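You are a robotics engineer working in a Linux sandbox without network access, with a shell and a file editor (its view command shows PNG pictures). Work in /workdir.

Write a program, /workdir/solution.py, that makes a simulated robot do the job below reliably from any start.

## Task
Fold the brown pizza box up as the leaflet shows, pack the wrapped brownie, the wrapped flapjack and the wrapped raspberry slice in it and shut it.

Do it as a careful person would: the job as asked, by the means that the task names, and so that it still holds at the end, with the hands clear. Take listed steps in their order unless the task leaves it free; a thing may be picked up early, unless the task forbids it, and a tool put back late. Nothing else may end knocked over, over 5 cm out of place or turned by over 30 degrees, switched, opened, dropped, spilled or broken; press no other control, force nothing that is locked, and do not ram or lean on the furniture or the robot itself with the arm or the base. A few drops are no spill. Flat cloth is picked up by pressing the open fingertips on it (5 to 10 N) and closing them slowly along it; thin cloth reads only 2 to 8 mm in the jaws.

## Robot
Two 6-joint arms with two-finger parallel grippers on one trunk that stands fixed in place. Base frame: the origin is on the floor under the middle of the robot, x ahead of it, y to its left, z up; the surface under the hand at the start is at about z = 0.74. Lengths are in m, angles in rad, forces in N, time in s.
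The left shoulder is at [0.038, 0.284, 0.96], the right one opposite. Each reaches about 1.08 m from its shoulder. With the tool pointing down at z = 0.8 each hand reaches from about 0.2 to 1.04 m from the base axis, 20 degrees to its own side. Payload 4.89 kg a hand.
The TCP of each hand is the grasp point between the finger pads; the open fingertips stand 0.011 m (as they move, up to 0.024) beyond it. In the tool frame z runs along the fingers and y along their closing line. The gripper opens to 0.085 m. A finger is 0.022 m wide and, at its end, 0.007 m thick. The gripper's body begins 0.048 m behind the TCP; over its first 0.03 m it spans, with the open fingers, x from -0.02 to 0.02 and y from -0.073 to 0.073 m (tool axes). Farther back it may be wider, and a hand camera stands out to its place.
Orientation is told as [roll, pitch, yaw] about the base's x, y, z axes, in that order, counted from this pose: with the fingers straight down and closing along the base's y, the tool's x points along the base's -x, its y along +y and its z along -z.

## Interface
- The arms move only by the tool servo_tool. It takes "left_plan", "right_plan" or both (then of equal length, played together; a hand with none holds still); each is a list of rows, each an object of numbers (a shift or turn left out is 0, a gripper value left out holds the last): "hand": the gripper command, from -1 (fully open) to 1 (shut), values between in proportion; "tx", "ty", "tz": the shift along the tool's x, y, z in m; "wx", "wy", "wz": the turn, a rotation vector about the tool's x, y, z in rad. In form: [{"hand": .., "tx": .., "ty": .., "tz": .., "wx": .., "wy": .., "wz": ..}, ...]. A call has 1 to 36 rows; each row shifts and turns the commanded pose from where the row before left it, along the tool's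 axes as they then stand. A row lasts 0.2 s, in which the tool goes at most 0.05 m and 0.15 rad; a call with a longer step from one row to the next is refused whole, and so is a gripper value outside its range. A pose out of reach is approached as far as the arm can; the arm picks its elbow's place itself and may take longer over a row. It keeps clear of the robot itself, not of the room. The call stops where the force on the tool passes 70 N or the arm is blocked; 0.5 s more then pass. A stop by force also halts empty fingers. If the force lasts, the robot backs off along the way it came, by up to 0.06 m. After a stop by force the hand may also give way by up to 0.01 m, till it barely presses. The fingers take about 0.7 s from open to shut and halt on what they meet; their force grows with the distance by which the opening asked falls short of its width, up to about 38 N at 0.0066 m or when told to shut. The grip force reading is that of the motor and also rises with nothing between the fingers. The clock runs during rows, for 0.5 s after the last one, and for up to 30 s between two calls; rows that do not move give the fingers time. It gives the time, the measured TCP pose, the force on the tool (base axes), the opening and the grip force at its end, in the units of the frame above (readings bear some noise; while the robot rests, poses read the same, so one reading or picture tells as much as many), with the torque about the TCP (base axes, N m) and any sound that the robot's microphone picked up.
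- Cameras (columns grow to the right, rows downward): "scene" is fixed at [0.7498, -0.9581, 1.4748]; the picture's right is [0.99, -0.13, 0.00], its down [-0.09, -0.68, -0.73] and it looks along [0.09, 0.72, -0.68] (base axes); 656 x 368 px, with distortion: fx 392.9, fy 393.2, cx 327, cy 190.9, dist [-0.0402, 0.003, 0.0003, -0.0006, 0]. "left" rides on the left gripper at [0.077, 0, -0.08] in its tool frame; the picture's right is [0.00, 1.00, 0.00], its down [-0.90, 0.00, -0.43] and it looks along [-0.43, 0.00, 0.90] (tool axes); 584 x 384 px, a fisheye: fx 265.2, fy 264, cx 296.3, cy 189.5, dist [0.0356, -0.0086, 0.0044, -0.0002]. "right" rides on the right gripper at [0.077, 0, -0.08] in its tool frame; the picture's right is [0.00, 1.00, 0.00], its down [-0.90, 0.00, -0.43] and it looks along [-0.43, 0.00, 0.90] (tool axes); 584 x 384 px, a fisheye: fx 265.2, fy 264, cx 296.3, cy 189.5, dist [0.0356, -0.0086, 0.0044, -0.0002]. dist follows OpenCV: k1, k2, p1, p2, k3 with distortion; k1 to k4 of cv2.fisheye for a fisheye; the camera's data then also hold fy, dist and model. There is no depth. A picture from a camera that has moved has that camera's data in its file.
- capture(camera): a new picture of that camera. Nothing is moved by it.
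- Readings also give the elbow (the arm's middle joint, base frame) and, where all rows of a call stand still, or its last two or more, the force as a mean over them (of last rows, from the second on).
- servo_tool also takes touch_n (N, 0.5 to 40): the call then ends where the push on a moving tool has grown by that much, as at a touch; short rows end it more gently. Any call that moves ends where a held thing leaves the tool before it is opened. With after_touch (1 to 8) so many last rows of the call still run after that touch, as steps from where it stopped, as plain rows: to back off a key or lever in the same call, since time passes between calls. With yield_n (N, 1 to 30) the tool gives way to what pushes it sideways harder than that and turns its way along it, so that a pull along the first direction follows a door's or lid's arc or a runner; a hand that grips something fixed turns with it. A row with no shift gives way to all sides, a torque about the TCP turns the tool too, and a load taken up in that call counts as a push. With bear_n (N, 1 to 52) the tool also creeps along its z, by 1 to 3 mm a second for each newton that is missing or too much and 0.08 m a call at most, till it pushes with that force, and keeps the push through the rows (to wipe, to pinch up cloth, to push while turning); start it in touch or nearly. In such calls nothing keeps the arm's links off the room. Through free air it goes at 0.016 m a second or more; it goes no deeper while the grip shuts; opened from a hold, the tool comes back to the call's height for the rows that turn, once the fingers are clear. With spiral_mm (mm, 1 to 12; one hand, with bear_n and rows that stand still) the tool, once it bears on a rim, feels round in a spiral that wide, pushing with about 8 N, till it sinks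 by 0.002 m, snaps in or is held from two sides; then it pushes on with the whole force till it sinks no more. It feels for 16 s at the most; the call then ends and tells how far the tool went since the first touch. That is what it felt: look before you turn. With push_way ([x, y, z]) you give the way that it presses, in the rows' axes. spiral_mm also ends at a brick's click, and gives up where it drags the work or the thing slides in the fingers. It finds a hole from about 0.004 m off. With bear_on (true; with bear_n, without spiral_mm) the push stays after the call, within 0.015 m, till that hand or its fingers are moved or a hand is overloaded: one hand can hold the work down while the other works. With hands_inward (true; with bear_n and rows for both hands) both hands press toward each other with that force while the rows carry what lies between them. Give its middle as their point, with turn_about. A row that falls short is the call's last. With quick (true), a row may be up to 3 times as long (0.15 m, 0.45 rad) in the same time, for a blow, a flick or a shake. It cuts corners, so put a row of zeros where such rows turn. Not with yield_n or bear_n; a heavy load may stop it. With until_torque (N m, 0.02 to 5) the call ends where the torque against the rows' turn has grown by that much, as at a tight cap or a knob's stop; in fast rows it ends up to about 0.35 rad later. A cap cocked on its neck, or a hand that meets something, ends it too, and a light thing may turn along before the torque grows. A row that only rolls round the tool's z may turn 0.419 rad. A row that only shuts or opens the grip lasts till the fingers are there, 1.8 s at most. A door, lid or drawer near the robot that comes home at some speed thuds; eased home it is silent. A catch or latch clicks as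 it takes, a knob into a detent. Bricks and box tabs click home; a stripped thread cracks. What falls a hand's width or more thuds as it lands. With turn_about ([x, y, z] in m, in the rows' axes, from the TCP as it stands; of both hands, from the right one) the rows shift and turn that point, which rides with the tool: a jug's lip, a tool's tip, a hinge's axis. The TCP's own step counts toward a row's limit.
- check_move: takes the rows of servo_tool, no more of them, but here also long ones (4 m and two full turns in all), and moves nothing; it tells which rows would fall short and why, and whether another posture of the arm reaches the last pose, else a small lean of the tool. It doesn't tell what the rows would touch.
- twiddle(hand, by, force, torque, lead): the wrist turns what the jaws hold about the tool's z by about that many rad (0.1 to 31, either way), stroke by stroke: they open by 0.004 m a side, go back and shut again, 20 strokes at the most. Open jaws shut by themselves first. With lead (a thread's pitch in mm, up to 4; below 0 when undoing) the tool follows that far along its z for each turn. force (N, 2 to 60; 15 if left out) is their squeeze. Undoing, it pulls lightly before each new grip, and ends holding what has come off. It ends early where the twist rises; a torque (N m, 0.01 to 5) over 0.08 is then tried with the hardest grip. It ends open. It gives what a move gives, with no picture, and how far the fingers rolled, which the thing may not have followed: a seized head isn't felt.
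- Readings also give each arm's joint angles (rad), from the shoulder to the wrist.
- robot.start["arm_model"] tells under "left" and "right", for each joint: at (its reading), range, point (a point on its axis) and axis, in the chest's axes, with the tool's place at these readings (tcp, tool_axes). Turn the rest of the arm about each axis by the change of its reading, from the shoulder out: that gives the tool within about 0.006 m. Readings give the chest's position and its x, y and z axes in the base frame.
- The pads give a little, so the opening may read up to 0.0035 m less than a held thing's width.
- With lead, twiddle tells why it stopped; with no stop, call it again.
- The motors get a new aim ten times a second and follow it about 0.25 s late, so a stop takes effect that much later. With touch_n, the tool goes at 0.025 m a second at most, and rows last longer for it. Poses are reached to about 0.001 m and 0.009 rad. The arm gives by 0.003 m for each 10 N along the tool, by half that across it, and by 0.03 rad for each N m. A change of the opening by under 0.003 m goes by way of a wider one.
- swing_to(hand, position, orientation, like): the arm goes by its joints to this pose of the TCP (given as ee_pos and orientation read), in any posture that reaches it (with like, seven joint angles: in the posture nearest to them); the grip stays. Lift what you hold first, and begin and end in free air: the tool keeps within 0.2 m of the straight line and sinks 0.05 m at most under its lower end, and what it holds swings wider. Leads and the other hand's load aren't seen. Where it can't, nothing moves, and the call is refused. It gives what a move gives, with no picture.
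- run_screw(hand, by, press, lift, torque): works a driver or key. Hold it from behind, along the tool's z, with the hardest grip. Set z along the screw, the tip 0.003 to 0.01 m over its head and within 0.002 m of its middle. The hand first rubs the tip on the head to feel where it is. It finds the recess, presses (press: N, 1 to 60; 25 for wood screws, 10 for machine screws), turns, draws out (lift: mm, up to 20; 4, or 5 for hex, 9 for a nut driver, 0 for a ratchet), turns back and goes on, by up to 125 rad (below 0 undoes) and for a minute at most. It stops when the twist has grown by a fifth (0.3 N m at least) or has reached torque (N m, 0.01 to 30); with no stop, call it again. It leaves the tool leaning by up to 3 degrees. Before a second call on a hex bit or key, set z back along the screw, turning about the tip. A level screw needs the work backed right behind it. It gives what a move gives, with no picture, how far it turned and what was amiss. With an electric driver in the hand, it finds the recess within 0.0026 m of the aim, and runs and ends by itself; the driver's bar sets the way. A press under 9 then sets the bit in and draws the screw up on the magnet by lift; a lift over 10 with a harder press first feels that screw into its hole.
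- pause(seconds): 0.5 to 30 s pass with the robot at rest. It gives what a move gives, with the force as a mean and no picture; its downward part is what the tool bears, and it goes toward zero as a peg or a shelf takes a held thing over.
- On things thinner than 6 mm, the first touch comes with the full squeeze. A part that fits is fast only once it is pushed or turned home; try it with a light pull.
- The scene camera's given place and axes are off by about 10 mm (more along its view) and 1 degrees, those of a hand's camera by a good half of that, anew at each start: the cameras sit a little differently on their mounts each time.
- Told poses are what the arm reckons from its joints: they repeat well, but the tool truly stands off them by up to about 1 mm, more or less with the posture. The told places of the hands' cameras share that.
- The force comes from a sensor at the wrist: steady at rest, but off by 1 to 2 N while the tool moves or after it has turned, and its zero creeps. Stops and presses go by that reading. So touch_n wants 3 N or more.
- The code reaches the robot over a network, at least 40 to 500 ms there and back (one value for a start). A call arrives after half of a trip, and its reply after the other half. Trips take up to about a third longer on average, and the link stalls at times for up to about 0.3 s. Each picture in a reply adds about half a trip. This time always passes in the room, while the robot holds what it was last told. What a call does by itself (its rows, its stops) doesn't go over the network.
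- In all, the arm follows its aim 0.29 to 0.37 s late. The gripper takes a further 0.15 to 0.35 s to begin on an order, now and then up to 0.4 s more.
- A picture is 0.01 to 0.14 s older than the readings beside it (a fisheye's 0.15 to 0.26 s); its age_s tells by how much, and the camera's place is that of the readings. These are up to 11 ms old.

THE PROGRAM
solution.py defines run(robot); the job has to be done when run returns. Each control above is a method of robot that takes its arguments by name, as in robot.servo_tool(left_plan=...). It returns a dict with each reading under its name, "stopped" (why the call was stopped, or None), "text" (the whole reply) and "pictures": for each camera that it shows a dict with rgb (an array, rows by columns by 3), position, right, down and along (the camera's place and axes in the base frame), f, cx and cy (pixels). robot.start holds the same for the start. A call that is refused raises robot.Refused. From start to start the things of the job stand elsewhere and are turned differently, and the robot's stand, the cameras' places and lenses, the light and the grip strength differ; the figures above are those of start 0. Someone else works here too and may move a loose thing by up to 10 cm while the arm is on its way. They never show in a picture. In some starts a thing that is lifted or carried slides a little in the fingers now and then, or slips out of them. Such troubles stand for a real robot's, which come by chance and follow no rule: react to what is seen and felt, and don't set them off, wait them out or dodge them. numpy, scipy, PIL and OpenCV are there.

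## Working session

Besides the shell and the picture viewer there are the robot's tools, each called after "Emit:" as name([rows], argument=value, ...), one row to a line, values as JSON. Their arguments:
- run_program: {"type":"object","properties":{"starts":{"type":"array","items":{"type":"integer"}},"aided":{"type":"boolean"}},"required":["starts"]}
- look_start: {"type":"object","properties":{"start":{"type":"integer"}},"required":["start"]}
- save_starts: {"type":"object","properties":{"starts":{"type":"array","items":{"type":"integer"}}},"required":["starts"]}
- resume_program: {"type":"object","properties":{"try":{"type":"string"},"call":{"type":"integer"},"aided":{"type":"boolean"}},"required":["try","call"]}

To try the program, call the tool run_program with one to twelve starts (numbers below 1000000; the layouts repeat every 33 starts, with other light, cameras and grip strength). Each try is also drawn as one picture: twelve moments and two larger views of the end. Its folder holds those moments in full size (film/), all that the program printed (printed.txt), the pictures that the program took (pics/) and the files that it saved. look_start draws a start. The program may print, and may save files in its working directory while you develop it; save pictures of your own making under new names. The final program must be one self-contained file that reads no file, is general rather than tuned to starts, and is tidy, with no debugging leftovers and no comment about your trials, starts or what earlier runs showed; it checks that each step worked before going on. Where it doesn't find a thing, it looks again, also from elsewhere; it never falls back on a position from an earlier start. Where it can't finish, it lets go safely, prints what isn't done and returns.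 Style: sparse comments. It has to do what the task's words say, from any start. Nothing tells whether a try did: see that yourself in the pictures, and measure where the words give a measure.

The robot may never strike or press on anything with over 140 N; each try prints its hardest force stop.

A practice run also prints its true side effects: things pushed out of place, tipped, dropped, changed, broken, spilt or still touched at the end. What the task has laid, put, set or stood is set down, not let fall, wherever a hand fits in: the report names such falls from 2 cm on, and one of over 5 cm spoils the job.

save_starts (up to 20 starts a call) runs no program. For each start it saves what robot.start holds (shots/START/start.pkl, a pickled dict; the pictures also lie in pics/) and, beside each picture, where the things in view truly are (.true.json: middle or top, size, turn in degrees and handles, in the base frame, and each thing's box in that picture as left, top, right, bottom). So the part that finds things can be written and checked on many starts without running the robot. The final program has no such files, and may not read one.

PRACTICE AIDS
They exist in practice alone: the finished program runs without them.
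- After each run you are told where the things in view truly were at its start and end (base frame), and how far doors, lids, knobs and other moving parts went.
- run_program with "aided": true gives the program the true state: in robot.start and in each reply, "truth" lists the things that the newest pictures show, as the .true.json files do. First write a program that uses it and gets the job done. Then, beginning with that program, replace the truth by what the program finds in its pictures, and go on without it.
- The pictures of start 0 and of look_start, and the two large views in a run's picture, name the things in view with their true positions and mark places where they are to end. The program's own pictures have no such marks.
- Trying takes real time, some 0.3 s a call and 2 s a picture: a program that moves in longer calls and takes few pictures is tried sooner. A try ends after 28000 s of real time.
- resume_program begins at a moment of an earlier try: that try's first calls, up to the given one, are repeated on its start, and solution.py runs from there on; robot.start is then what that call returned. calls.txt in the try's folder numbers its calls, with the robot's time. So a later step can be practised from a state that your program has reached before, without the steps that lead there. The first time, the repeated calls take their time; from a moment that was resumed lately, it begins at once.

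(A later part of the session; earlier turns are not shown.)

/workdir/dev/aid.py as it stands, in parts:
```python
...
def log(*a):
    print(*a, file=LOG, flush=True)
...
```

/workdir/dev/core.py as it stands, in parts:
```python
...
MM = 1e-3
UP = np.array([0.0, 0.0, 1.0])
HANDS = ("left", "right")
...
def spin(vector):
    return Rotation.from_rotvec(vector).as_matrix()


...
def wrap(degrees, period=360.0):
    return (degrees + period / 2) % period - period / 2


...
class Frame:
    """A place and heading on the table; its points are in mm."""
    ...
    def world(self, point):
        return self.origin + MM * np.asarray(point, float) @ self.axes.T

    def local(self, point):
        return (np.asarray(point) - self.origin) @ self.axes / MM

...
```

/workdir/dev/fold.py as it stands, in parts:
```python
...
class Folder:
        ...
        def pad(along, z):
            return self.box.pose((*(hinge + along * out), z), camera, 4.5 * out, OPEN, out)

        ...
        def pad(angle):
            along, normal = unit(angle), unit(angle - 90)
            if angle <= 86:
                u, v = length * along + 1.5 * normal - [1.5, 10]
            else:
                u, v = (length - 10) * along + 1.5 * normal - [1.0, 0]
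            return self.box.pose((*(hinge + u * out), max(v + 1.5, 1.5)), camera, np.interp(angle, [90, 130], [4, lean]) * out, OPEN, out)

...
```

```bash
cd /workdir && cat > dev/model.py <<'E'


# The blank in mm, from the middle of its floor: y runs to the front wall, z up from the table.
CARD = 3.0
SIDE_X, END_Y, EAR_Y, WALL, INNER_Y, FRONT_EDGE = 91.5, 96.5, 93.2, 51.1, 154.2, 202.0
LID_BACK, LID_FRONT, WING_X, WING, FLAP = 147.6, 330.6, 87.0, 41.0, 42.5
BAR = np.array([112.0, 40.0, 22.0])


def strip(y0, half0, y1, half1):
    return [(-half0, y0), (half0, y0), (half1, y1), (-half1, y1)]


def layout():
    """Each panel's parent, the way it extends from its hinge, and its outline, which begins on the hinge."""
    panels = {
        "floor": (None, (0, 1), strip(-END_Y, SIDE_X, END_Y, SIDE_X)),
        "front": ("floor", (0, 1), strip(END_Y, SIDE_X, END_Y + WALL, SIDE_X)),
        "top": ("front", (0, 1), strip(END_Y + WALL, WING_X, INNER_Y, WING_X)),
        "inner": ("top", (0, 1), strip(INNER_Y, WING_X, FRONT_EDGE, 85)),
        "back": ("floor", (0, -1), strip(-END_Y, SIDE_X, -LID_BACK, SIDE_X)),
        "lid": ("back", (0, -1), strip(-LID_BACK, WING_X, -LID_FRONT, WING_X)),
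        "flap": ("lid", (0, -1), strip(-LID_FRONT, 80.5, -LID_FRONT - FLAP, 69))}
    side = [(SIDE_X, -EAR_Y), (SIDE_X + WALL, -EAR_Y), (SIDE_X + WALL, EAR_Y), (SIDE_X, EAR_Y)]
    ear = [(93.9, EAR_Y), (141.1, EAR_Y), (141.1, 133), (131, 151), (93.9, 151)]
    wing = [(WING_X, -153), (109, -165), (120, -178), (128, -201), (128, -307), (WING_X, -323)]
    for sx in (-1, 1):
        panels["side", sx] = "floor", (sx, 0), np.multiply(side, (sx, 1))
        panels["wing", sx] = "lid", (sx, 0), np.multiply(wing, (sx, 1))
        for sy in (-1, 1):
            panels["ear", sx, sy] = ("side", sx), (0, sy), np.multiply(ear, (sx, sy))
    return {name: (parent, np.array(out, float), np.array(outline, float))
            for name, (parent, out, outline) in panels.items()}


PANELS = layout()


def folded(name, flat, angles, face=0.0):
    """Where points of a panel lie with the hinges at these angles; face -1 is the outer one, 1 the inner."""
    points = np.column_stack([flat, np.full(len(flat), face * CARD / 2)])
    while name != "floor":
        parent, out, outline = PANELS[name]
        hinge = np.array([*outline[0], 0.0])
        points = hinge + (points - hinge) @ spin(np.radians(angles.get(name, 0.0)) * np.cross([*out, 0.0], UP)).T
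        name = parent
    return points + UP * CARD / 2


def silhouette(eye, angles, doubts):
    """The box's outline from the eye: points, their tangents, casts on the table, normals there and doubts."""
    def cast(points):
        return eye[:2] + (points[:, :2] - eye[:2]) * (eye[2] / np.maximum(eye[2] - points[:, 2:], eye[2] / 3))

    cover, parts = np.zeros((1400, 1400), np.uint8), []
    for name, (_, _, outline) in PANELS.items():
        shade = np.vstack([cast(folded(name, outline, angles, face)) for face in (-1, 1)])
        cv2.fillConvexPoly(cover, cv2.convexHull(np.int32(shade + 700.5)), 1)
        flat, way = [], []
        for a, b in zip(outline, np.roll(outline, -1, 0)):
            length = np.linalg.norm(b - a)
            for s in np.arange(4, length - 3, 7):
                flat.append(a + (b - a) * s / length)
                way.append((b - a) / length)
        flat = np.array(flat)
        middle = folded(name, flat, angles)
        tangent = folded(name, flat + way, angles) - middle
        normal = (cast(middle + tangent) - cast(middle)) @ [[0, 1], [-1, 0]]
        normal /= np.linalg.norm(normal, axis=1, keepdims=True) + 1e-9
        normal *= np.sign(np.sum(normal * (cast(middle) - shade.mean(0)), 1, keepdims=True))
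        half = folded(name, flat, angles, 1) - middle
        points = middle + half * np.sign(np.sum(normal * (cast(middle + half) - cast(middle)), 1, keepdims=True))
        doubt = np.zeros(len(flat))
        for hinge, by in doubts.items():
            moved = folded(name, flat, {**angles, hinge: angles.get(hinge, 0.0) + by})
            doubt = np.hypot(doubt, np.sum(normal * (cast(moved) - cast(middle)), 1))
        parts.append((points, tangent, cast(points), normal, doubt))
    points, tangent, shade, normal, doubt = map(np.concatenate, zip(*parts))
    free = doubt < 6
    for off in (2.5, 7):
        column, row = np.clip(np.int32(shade + off * normal + 700.5), 0, 1399).T
        free &= cover[row, column] == 0
    return points[free], tangent[free], shade[free], normal[free], doubt[free]
E
cat > dev/sight.py <<'E'


class View:
    """A hand camera's picture. Its tones (brightness, red to green, green to blue) are logs relative to the table."""

    def __init__(self, picture, hand, mounts, table):
        self.picture, self.hand, self.mounts = picture, hand, mounts
        self.rgb = picture["rgb"].astype(np.float32) + 2
        tones = self.tones(self.read(self.pixels(grid((0.68, -0.6), (0.92, 0.35), 0.005, table)))).reshape(-1, 3)
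        tones = tones[tones[:, 0] > 2]
        if len(tones) > 50:
            tones = tones[tones[:, 0] > np.percentile(tones[:, 0], 90) - 0.5]
            warmth = tones[:, 1] + tones[:, 2]
            light, red, green = np.median(tones[warmth < np.percentile(warmth, 10) + 0.1], 0)
            colour = np.exp([red, 0, -green])
            self.rgb /= colour / colour.mean() * np.exp(light)

    @staticmethod
    def tones(rgb):
        red, green, blue = np.moveaxis(rgb + 1e-3, -1, 0)
        return np.log(np.stack([(red + green + blue) / 3, red / green, green / blue], -1))

    def camera(self, mount=None):
        mount = self.mounts[self.hand] if mount is None else mount
        axes = np.array([self.picture[key] for key in ("right", "down", "along")])
        return self.picture["position"] + MM * mount[:3] @ axes, spin(np.radians(mount[3:])) @ axes

    def pixels(self, points, mount=None):
        eye, axes = self.camera(mount)
        lens, rays = self.picture, (points - eye) @ axes.T
        radius = np.linalg.norm(rays[..., :2], axis=-1, keepdims=True) + 1e-12
        angle = np.minimum(np.arctan2(radius, rays[..., 2:]), 1.5)
        bent = angle * np.polyval([*lens["dist"][3::-1], 1.0], angle ** 2)
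        return rays[..., :2] / radius * bent * [lens["f"], lens["fy"]] + [lens["cx"], lens["cy"]]

    def read(self, pixels):
        return cv2.remap(self.rgb, pixels.astype(np.float32), None, cv2.INTER_LINEAR)

    def plan(self, points):
        """The tones at a grid of points."""
        return self.tones(self.read(self.pixels(points)))


def grid(low, high, step, z):
    x, y = np.meshgrid(np.arange(low[0], high[0], step), np.arange(low[1], high[1], step))
    return np.stack([x, y, np.full_like(x, z)], -1)


def response(evidence, points, weights, heading, step):
    """The weighted sum of a map over a pattern of points (mm), for each place of the pattern."""
    cells = np.round(points @ spin(UP * np.radians(heading))[:2, :2].T * MM / step).astype(int)
    size = np.abs(cells).max()
    kernel = np.zeros((2 * size + 1, 2 * size + 1), np.float32)
    np.add.at(kernel, (cells[:, 1] + size, cells[:, 0] + size), weights)
    return cv2.filter2D(evidence.astype(np.float32), -1, kernel, borderType=cv2.BORDER_CONSTANT)


def search_box(views, near, angles, doubts, reach, turn):
    """The pose within that reach (m) and turn of a guess at which card lies inside the outline and table outside."""
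    step = 0.005
    cells = grid(near.origin - reach - 0.42, near.origin + reach + 0.42, step, near.origin[2])
    inside = np.abs(cells - near.origin).max(-1) < reach
    layers = []
    for view in views:
        tones = view.plan(cells)
        card = np.clip((tones[..., 1] + tones[..., 2] - 0.24) / 0.15, -1, 1) * (tones[..., 0] > -0.9)
        _, _, shade, normal, _ = silhouette(near.local(view.camera()[0]), angles, doubts)
        layers.append((card, np.vstack([shade - 9 * normal, shade + 9 * normal]), np.repeat([1.0, -1.0], len(shade))))
    best = -np.inf, near
    for heading in near.heading + np.arange(-turn, turn + 1, 3):
        score = np.where(inside, sum(response(*layer, heading, step) for layer in layers), -np.inf)
        if score.max() > best[0]:
            x, y, z = cells.reshape(-1, 3)[score.argmax()]
            best = score.max(), Frame(x, y, wrap(heading), z)
    return best[1]


def trace(view, box, angles, doubts, reach):
    """Looks for the card's edge within reach (mm) of the expected outline; also counts the points that are in sight."""
    points, tangent, shade, normal, doubt = silhouette(box.local(view.camera()[0]), angles, doubts)
    at = view.pixels(box.world(points))
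    across = (view.pixels(box.world(points + tangent)) - at) @ [[0, 1], [-1, 0]]
    across /= np.linalg.norm(across, axis=1, keepdims=True) + 1e-9
    scale = np.sum(across * (view.pixels(box.world(np.pad(shade + normal, ((0, 0), (0, 1))))) - at), 1)
    across, scale = across * np.sign(scale)[:, None], np.abs(scale)
    offsets = np.arange(-32, 33)
    rgb = view.read(at[:, None] + offsets[:, None] * across[:, None])
    step = cv2.filter2D(rgb[..., 0] - rgb[..., 2], -1, np.float32([[1, 2, 2, 0, -2, -2, -1]]) / 5)
    tones = view.tones(cv2.blur(rgb, (3, 1)))
    light, warmth = tones[..., 0], tones[..., 1] + tones[..., 2]
    inner, outer = np.roll(warmth, 4, 1), np.roll(warmth, -4, 1)
    lit = (np.roll(light, 4, 1) > -1.3) & (np.roll(light, -4, 1) > -0.9)
    near = np.abs(offsets) <= np.clip((reach + 2 * doubt) * scale, 2, 26)[:, None]
    peak = (step >= np.roll(step, 1, 1)) & (step > np.roll(step, -1, 1))
    strength = step * (near & lit & peak & (inner > 0.25) & (inner < 0.8) & (inner - outer > 0.2))
    rows, best = np.arange(len(at)), strength.argmax(1)
    before, top, after = (step[rows, np.clip(best + i, 0, 64)] for i in (-1, 0, 1))
    shift = offsets[best] + 0.5 * (before - after) / np.minimum(before - 2 * top + after, -1e-6)
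    found = (strength.max(1) > 0.04) & (scale > 0.15)
    edges = [part[found] for part in (points, at + shift[:, None] * across, across, np.hypot(0.6, (0.3 + doubt) * scale))]
    return edges, int(np.sum(lit[:, 32] & (scale > 0.15) | found))


def fit_box(views, box, angles, doubts, reaches=(9, 4, 2.5), mounts=None):
    """Refines the box's pose, and the camera mounts if given. Also gives the outline's matched share and the spread."""
    def moved(values):
        return Frame(*(box.origin[:2] + MM * values[:2]), box.heading + values[2], box.origin[2])

    def misses(values):
        tuned = dict(zip(HANDS, values[3:].reshape(2, 6))) if mounts else {}
        frame = moved(values)
        errors = [np.sum((view.pixels(frame.world(points), tuned.get(view.hand)) - target) * across, 1) / spread
                  for view, ((points, target, across, spread), _) in zip(views, traces)]
        return np.concatenate(errors + [values / slack])

    slack = np.array([50, 50, 20] + ([6, 6, 6, 0.7, 0.7, 0.7] * 2 if mounts else []))
    for reach in reaches:
        traces = [trace(view, box, angles, doubts, reach) for view in views]
        start = np.concatenate([np.zeros(3)] + ([mounts[hand] for hand in HANDS] if mounts else []))
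        fit = least_squares(misses, start, loss="cauchy", f_scale=max(1.0, reach / 3))
        box = moved(fit.x)
        if mounts:
            mounts.update(zip(HANDS, fit.x[3:].reshape(2, 6)))
    good = np.sum(np.abs(fit.fun[:-len(slack)]) < 2)
    spread = np.sqrt(np.diag(np.linalg.inv(fit.jac.T @ fit.jac + 1e-6 * np.eye(len(slack)))))[:3] * [1, 1, 2]
    return box, good / max(sum(seen for _, seen in traces), 30), spread.max()
E
cat > tmp/cal.py <<'E'
import sys,glob,pickle,time
for f in ('core','model','sight'): exec(open(f'dev/{f}.py').read())
np.set_printoptions(precision=2,suppress=True,linewidth=200)
outs=[]
for R in sys.argv[1:]:
    mounts={h:np.zeros(6) for h in HANDS}; V=[]
    for f in sorted(glob.glob(R+'/p0*.pkl')):
        p,tr,rd=pickle.load(open(f,'rb')); V.append(View(p,'left' if f[-5]=='l' else 'right',mounts,0.74))
        for t in tr:
            if t['name']=='brown pizza box': T=t
    t0=time.time(); B=search_box(V[:2],Frame(0.78,-0.15,0,0.74),{},{},0.25,180); t1=time.time()
    print(R,T['centre'],wrap(T['yaw']+180),'| coarse',B.origin,B.heading,'%.1fs'%(t1-t0))
    B,q,sp=fit_box(V,B,{},{},(16,9,4,2.5,2.5),mounts); print('  fit',B.origin*1000,B.heading,q,sp,'%.1fs'%(time.time()-t1),mounts)
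    for v in V:
        b,q,sp=fit_box([v],B,{},{}); print('    ',v.hand,B.local(b.origin)[:2],'%.2f q%.2f s%.2f'%(b.heading-B.heading,q,sp))
    acc=0;n=0
    for v in V:
        X=grid((-165,-390),(165,225),0.5,2.0); im=v.read(v.pixels(B.world(X))); ok=(im.mean(-1,keepdims=True)>0.45)/np.linalg.norm(B.world(X)-v.camera()[0],axis=-1,keepdims=True)**4
        acc=acc+im*ok;n=n+ok
    im=np.clip(acc/(n+1e-9)*170,0,255).astype(np.uint8)[...,::-1].copy()
    for k,(_,_,o) in PANELS.items():
        for c in o: cv2.circle(im,tuple(np.int32((c+[165,390])*2)),2,(0,0,255),-1)
    outs.append(im)
cv2.imwrite('tmp/m.png',np.hstack(outs[:2]))
E
python3 tmp/cal.py runs/036_start3 runs/036_start14 runs/036_start21 runs/036_start8
```

```text
runs/036_start3 [0.788, -0.129, 0.741] 10.0 | coarse [ 0.8  -0.13  0.74] 9.0 1.6s
  fit [ 788.35 -128.68  740.  ] 9.433413322685904 0.8966565349544073 0.08383299311983887 1.6s {'left': array([  0.28,   1.08, -16.26,   0.66,   0.2 ,   0.16]), 'right': array([-0.53, -5.53, -8.8 , -0.22, -0.3 ,  0.02])}
     right [ 0.26 -0.4 ] -0.06 q0.93 s0.22
     left [ 0.04 -0.89] -0.20 q0.93 s0.23
     left [0.19 0.28] 0.14 q0.90 s0.29
     right [-0.16  0.21] 0.21 q0.87 s0.24
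     right [-0.3   0.47] -0.07 q0.90 s0.23
     right [-0.06  0.29] -0.08 q0.92 s0.32
     left [ 0.2  -0.02] -0.15 q0.90 s0.19
     left [0.01 0.1 ] 0.05 q0.82 s0.19
     left [ 0.11 -0.16] 0.07 q0.85 s0.17
runs/036_start14 [0.792, -0.228, 0.741] -33.0 | coarse [ 0.8  -0.22  0.74] -33.0 1.2s
  fit [ 792.37 -226.8   740.  ] -33.089553167432584 0.7552770448548812 0.10800725192407384 1.1s {'left': array([ -3.04,   0.43, -14.85,   0.04,  -0.31,  -0.34]), 'right': array([-2.06, -5.31, -5.01,  0.2 , -0.89, -0.  ])}
     right [ 0.77 -0.06] -0.10 q0.82 s0.24
     left [0.91 0.3 ] -0.12 q0.81 s0.25
     left [-0.87  0.43] -0.19 q0.90 s0.29
     right [ 0.37 -2.92] -0.16 q0.75 s0.23
     right [-0.5 -0.1] 0.10 q0.78 s0.23
     right [-0.01 -0.42] 0.27 q0.74 s0.30
     left [0.01 0.05] 0.03 q0.69 s0.21
     left [-0.31  0.31] -0.11 q0.78 s0.20
     left [-0.13 -0.07] 0.03 q0.73 s0.30
runs/036_start21 [0.797, -0.198, 0.741] -14.0 | coarse [ 0.8  -0.19  0.74] -15.0 1.4s
  fit [ 795.77 -196.05  740.  ] -14.853654316655375 0.8457742134484886 0.11356550066119694 1.3s {'left': array([ 3.41, -0.48, -1.5 ,  0.28,  0.31, -0.13]), 'right': array([ -1.21,   0.54, -12.95,   0.34,  -0.69,  -0.8 ])}
     right [-0.09 -0.38] -0.05 q0.86 s0.24
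     left [0.23 0.16] 0.04 q0.93 s0.30
     left [-1.59  1.91] 0.27 q0.86 s0.29
     right [-0.4 -2. ] -0.14 q0.85 s0.27
     right [0.2  0.04] -0.02 q0.84 s0.21
     right [-0.07 -2.67] 0.29 q0.89 s0.53
     left [0.94 0.34] -0.08 q0.90 s0.21
     left [-0.06  0.26] 0.03 q0.88 s0.21
     left [0.14 0.33] 0.02 q0.90 s0.19
runs/036_start8 [0.788, -0.231, 0.741] -175.0 | coarse [ 0.79 -0.23  0.74] -174.0 1.4s
  fit [ 793.43 -231.39  740.  ] -174.87431117067177 0.930783242258652 4.209686232690084 0.4s {'left': array([-0.98,  1.53, -0.84,  0.36,  0.31, -0.01]), 'right': array([ 1.2 ,  3.08, -0.46,  0.69, -0.21, -0.32])}
     right [ 0. -0.] 0.00 q0.94 s0.21
     left [-0.23  0.04] 0.12 q0.92 s0.20
     left [ 0.41 -0.29] -0.10 q0.97 s0.29
```

View /workdir/tmp/m.png

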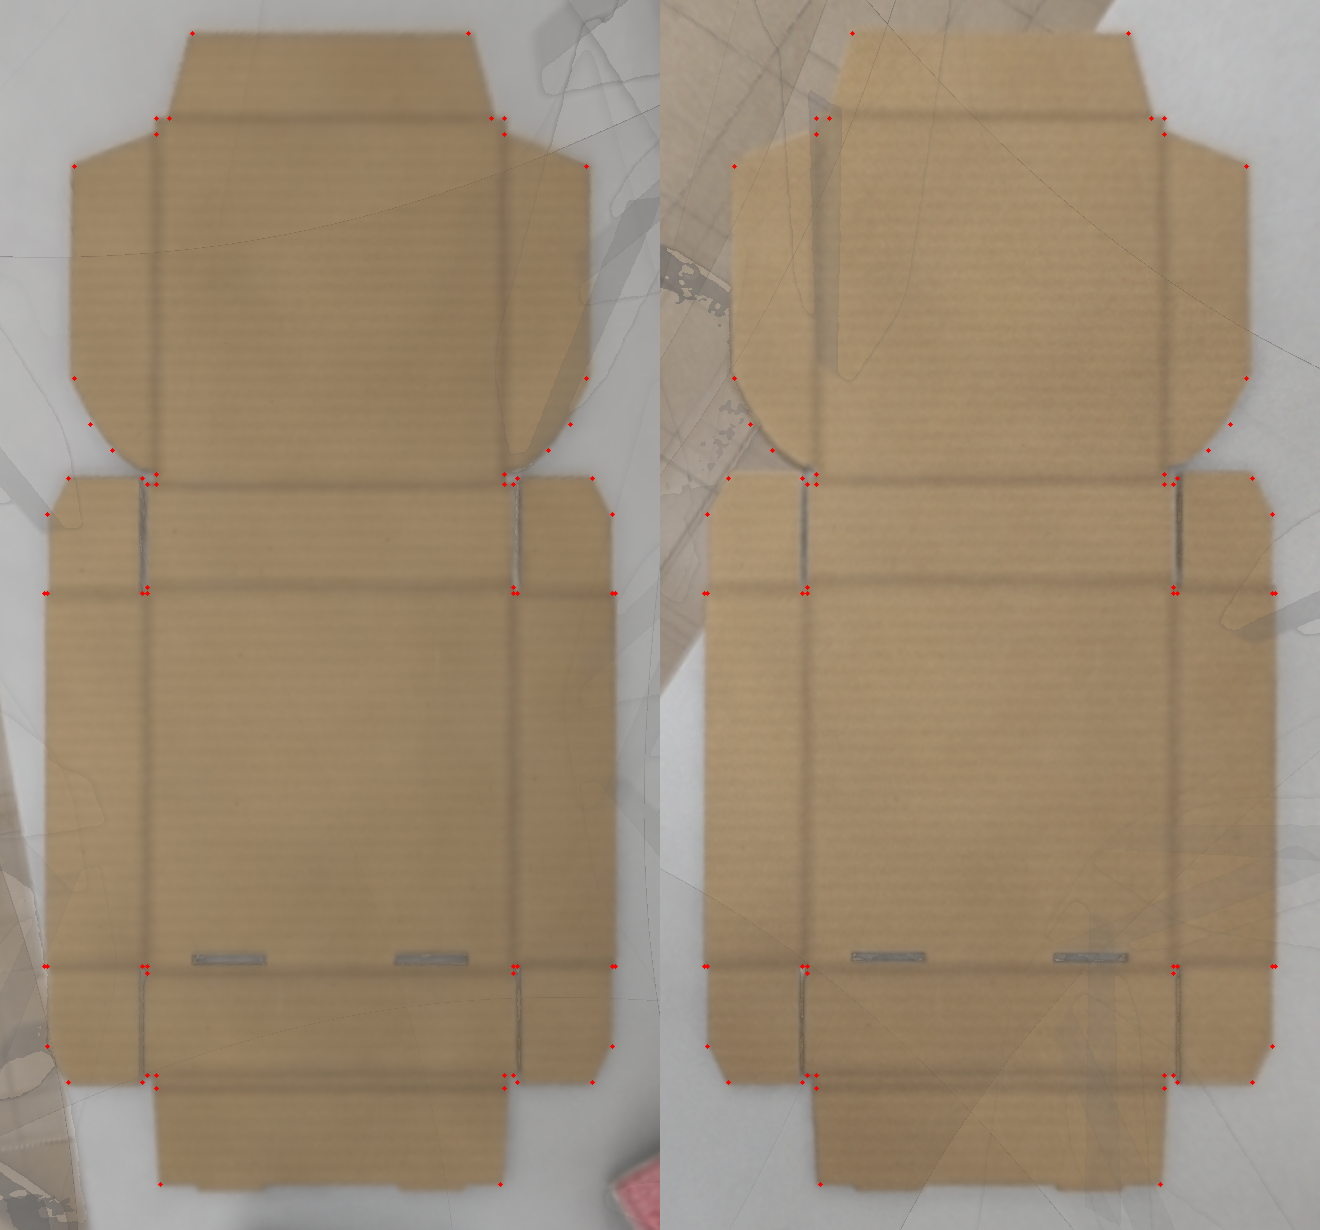

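```bash
cd /workdir; ls dev tmp runs | head -150
```

```text
dev:
aid.py
cam.py
core.py
e1.py
e2.py
e3.py
fold.py
lib0.py
model.py
s1.py
sight.py
t1.py
t2.py
t3.py
t4.py
t5.py
t6.py
t7.py
t8.py
t9.py
t9_ok.py
w.py

runs:
003_start0
004_start0
005_start22
006_start22
007_start22
008_start22
009_start22
010_start22
011_start22
012_start22
013_start22
014_start22
015_start22
016_start22
017_start22
018_start22
019_start22
020_start22
021_start22
022_start22
023_start22
024_start22
025_start22
026_start22
027_start22
028_start22
029_start22
030_start22
031_start22
032_start22
033_start22
034_start22
035_start22
036_start14
036_start21
036_start3
036_start8

tmp:
L.py
cal.py
log.txt
m.png
o.py
ov0.png
ov12.png
ov24.png
stat.py
```

```bash
cd /workdir; cat dev/core.py dev/aid.py
```

```text
import numpy as np
import cv2
from scipy.optimize import least_squares
from scipy.spatial.transform import Rotation

MM = 1e-3
UP = np.array([0.0, 0.0, 1.0])
HANDS = ("left", "right")
DOWN = np.diag([-1.0, 1.0, -1.0])
SHIFT, TURN = ("tx", "ty", "tz"), ("wx", "wy", "wz")
OPEN = 85.2


class Trouble(Exception):
    """A step that could not be done."""


def spin(vector):
    return Rotation.from_rotvec(vector).as_matrix()


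def unit(degrees):
    a = np.radians(degrees)
    return np.array([np.cos(a), np.sin(a)])


def wrap(degrees, period=360.0):
    return (degrees + period / 2) % period - period / 2


def attitude(camera, lean=(0.0, 0.0)):
    """Tool axes: fingers down, the camera toward that bearing, the top leaning so many degrees to x and y."""
    tilt = spin(np.radians([-lean[1], lean[0], 0.0]))
    return tilt @ spin(UP * np.radians(camera - 180.0)) @ DOWN


def bearings(axes):
    """The inverse of attitude."""
    top = -axes[:, 2]
    level = np.hypot(top[0], top[1])
    lean = np.degrees(np.arctan2(level, top[2])) * top[:2] / max(level, 1e-9)
    side = spin(np.radians([lean[1], -lean[0], 0.0])) @ axes[:, 0]
    return np.degrees(np.arctan2(side[1], side[0])) % 360.0, lean


def finger_reach(gap):
    """How far the fingertips stand beyond the TCP at an opening, in mm."""
    return float(np.interp(gap, [0, 8, 21, 32, 43, 54, 64, 75, OPEN],
                           [24.1, 24.6, 24.3, 23.6, 22.4, 20.5, 18.2, 15.0, 11.1]))


def grip_command(gap):
    return float(np.interp(gap, [0, 7.7, 21.3, 43.2, 64.4, OPEN], [1, 0.8, 0.5, 0, -0.5, -1]))


class Frame:
    """A place and heading on the table; its points are in mm."""

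    def __init__(self, x, y, heading, z):
        self.origin, self.heading = np.array([x, y, z], float), float(heading)
        self.axes = spin(UP * np.radians(heading))

    def world(self, point):
        return self.origin + MM * np.asarray(point, float) @ self.axes.T

    def local(self, point):
        return (np.asarray(point) - self.origin) @ self.axes / MM

    def shifted(self, dx, dy, dz=0.0):
        x, y, z = self.world([dx, dy, dz])
        return Frame(x, y, self.heading, z)

    def pose(self, point, camera, lean=(0.0, 0.0), gap=0.0, pad=(0.0, 0.0)):
        """The hand with its fingertips' middle at the point, or with the tip of the pad that lies toward `pad`."""
        axes = self.axes @ attitude(camera, lean)
        side = np.sign(np.round((self.axes @ [*pad, 0.0]) @ axes[:, 1], 6))
        return self.world(point) - MM * axes @ [0.0, side * gap / 2, finger_reach(gap)], axes, gap


class Arms:
    """Turns poses into servo rows and keeps track of the commanded poses."""

    def __init__(self, robot):
        self.robot, self.reply = robot, robot.start
        self.aim = {hand: self.pose(hand) for hand in HANDS}
        self.gap = {hand: OPEN for hand in HANDS}
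        self.bearing = set()

    def pose(self, hand):
        turn = Rotation.from_euler("xyz", self.reply[hand + "_orientation"]).as_matrix()
        return np.array(self.reply[hand + "_ee_pos"]), turn @ DOWN

    def force(self, hand):
        return np.array(self.reply[hand + "_ft_force"])

    def width(self, hand):
        return self.reply[hand + "_grip_width"] / MM

    def rows(self, hand, way, step, turn):
        place, axes = self.aim[hand]
        rows = []
        for goal, goal_axes, gap in way:
            twist = Rotation.from_matrix(axes.T @ goal_axes).as_rotvec()
            count = int(np.ceil(max(np.linalg.norm(goal - place) / step, np.linalg.norm(twist) / turn, 1e-6)))
            for _ in range(count):
                row = dict(zip(SHIFT + TURN, map(float, [*(axes.T @ (goal - place) / count), *(twist / count)])))
                if gap is not None and gap != self.gap[hand]:
                    row["hand"], self.gap[hand] = grip_command(gap), gap
                rows.append(row)
                axes = axes @ spin(twist / count)
            place = goal
        return rows

    def send(self, hand, rows, **options):
        self.reply = self.robot.servo_tool(**{hand + "_plan": rows}, **options)
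        self.bearing.discard(hand)
        place, axes = self.aim[hand]
        for row in rows:
            place = place + axes @ [row.get(key, 0.0) for key in SHIFT]
            axes = axes @ spin([row.get(key, 0.0) for key in TURN])
        self.aim[hand] = self.pose(hand) if self.reply["stopped"] else (place, axes)
        return not self.reply["stopped"]

    def follow(self, hand, way, step=0.045, turn=0.14, **options):
        """Go through the poses; False if a call was stopped."""
        rows = self.rows(hand, way, step, turn)
        return all(self.send(hand, rows[i:i + 36], **options) for i in range(0, len(rows), 36))

    def shift(self, hand, by, gap=None, **options):
        place, axes = self.aim[hand]
        return self.follow(hand, [(place + np.asarray(by), axes, gap)], **options)

    def settle(self, hand):
        """In free air: take the pose as read for the commanded one."""
        self.send(hand, [{}, {}])
        self.aim[hand] = self.pose(hand)

    def grip(self, hand, gap):
        self.gap[hand] = gap
        self.send(hand, [{"hand": grip_command(gap)}, {}, {}])

    def wait(self, seconds):
        self.reply = self.robot.pause(seconds=seconds)

    def bear(self, hand, newtons):
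        """Press down and keep pressing while the other hand works; gives the push that was reached."""
        way = (self.aim[hand][1].T @ -UP).tolist()
        self.send(hand, [{}] * 6, bear_n=newtons, bear_on=True, push_way=way)
        self.aim[hand] = self.pose(hand)
        self.bearing.add(hand)
        return self.force(hand)[2]

    def rise(self, hand, height):
        """Straight up till the TCP is at least that high."""
        bore = hand in self.bearing
        climb = height - self.aim[hand][0][2]
        if climb > 0.002 and not self.shift(hand, UP * climb):
            self.shift(hand, UP * (height - self.aim[hand][0][2]))
        if bore:
            self.settle(hand)

    def travel(self, hand, pose, height):
        """Up to that height, across without winding up the wrist, and down to the pose."""
        goal, goal_axes, gap = pose
        if hand in self.bearing:
            self.rise(hand, height)
        for _ in range(3):
            place, axes = self.aim[hand]
            start = np.array([*place[:2], max(place[2], height)])
            end = np.array([*goal[:2], max(goal[2], height)])
            (camera, lean), (goal_camera, goal_lean) = bearings(axes), bearings(goal_axes)
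            swing = np.hypot(goal_camera - camera, np.linalg.norm(goal_lean - lean))
            count = int(np.ceil(max(np.linalg.norm(end - start) / 0.044, swing / 7.5, 1)))
            way = [(start, axes, None)]
            for u in np.linspace(0, 1, count + 1)[1:]:
                way.append((start + u * (end - start),
                            attitude(camera + u * (goal_camera - camera), lean + u * (goal_lean - lean)), gap))
            if self.follow(hand, way + [pose]):
                miss = np.linalg.norm(self.pose(hand)[0] - goal)
                if 0.0008 < miss < 0.006:
                    self.aim[hand] = self.pose(hand)[0], self.aim[hand][1]
                    self.follow(hand, [pose])
                if np.linalg.norm(self.pose(hand)[0] - goal) < 0.002:
                    return
            elif np.linalg.norm(self.force(hand)) > 15:
                break
            self.settle(hand)
        raise Trouble(f"the {hand} hand did not get to {np.round(goal, 3)}")

import pickle, time
np.set_printoptions(precision=1, suppress=True, linewidth=200)
LOG = open('log.txt', 'w')
def log(*a):
    print(*a, file=LOG, flush=True)
SH = {'right side':'RS','left side':'LS','right back ear':'RBE','left back ear':'LBE','right front ear':'RFE','left front ear':'LFE','back wall':'BW','front wall':'FW','wall top':'WT','inner wall':'IW','lid':'LID','lid flap':'FLAP','right lid wing':'RW','left lid wing':'LW'}
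class Spy:
    """Wraps the robot: logs every call, keeps the truth."""
    def __init__(s, robot):
        s.r = robot; s.start = robot.start; s.Refused = robot.Refused; s.T = {}; s.n = 0; s.said = {}; s.frame = None; s.tag = ''; s.npic = 0
        s.take(robot.start)
    def take(s, r):
        o = []
        for t in r.get('truth', []):
            s.T[t['name']] = t
            if t['name'] == 'brown pizza box': k, v = 'box', '(%d,%d,%d)%d/t%d' % (*[round(c * 1000) for c in t['centre']], t['yaw'], t['tilt'])
            elif 'now' in t: k, v = SH[t['name'][16:]], '%d' % round(t['now'])
            elif 'wrapped' in t['name']: k, v = t['name'][8:12], '(%d,%d,%d)%d/t%d' % (*[round(c * 1000) for c in t['centre']], t['yaw'], t['tilt'])
            else: continue
            if s.said.get(k, '0') != v: o.append(k + '=' + v)
            s.said[k] = v
        return ' '.join(o)
    def __getattr__(s, name):
        def call(**k):
            r = getattr(s.r, name)(**k); s.n += 1
            o = ['#%d %.0fs' % (s.n, r.get('t', 0)), s.tag]; s.tag = ''
            if name == 'capture':
                p = r['pictures'][k['camera']]; nm = 'p%03d_%s' % (s.n, k['camera'][0])
                cv2.imwrite(nm + '.png', p['rgb'][..., ::-1]); pickle.dump((p, r.get('truth'), {a: r.get(a) for a in r if a not in ('pictures', 'truth', 'text')}), open(nm + '.pkl', 'wb')); o.append(nm)
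            for h in HANDS:
                if h + '_plan' in k:
                    p = np.array(r[h + '_ee_pos']); R = Rotation.from_euler('xyz', r[h + '_orientation']).as_matrix() @ DOWN
                    w = r[h + '_grip_width'] / MM; p = p + R[:, 2] * finger_reach(w) * MM; F = np.array(r[h + '_ft_force'])
                    if s.frame is not None: p = s.frame.local(p); F = F @ s.frame.axes
                    else: p = p / MM
                    o.append('%s(%.1f,%.1f,%.1f) F(%.0f,%.0f,%.0f) w%.0f' % (h[0].upper(), *p, *F, w))
            o.append(s.take(r))
            extra = [l for l in r['text'].split('\n') if not l.startswith(('t:', 'left_', 'right_', 'chest', 'left joints', 'right joints')) and l.strip()]
            if name != 'capture': o += [l[:110] for l in extra]
            log(*[a for a in o if a])
            return r
        return call
    def angle(s, key):
        return s.T['brown pizza box ' + {v: k for k, v in SH.items()}[key]]['now']
    def box(s):
        b = s.T['brown pizza box']; a = b['yaw'] + 180
        for n, ref in (('front wall', 0), ('back wall', 0)):
            pass
        s.frame = Frame(*b['centre'][:2], wrap(a), 0.74)
        return s.frame
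```

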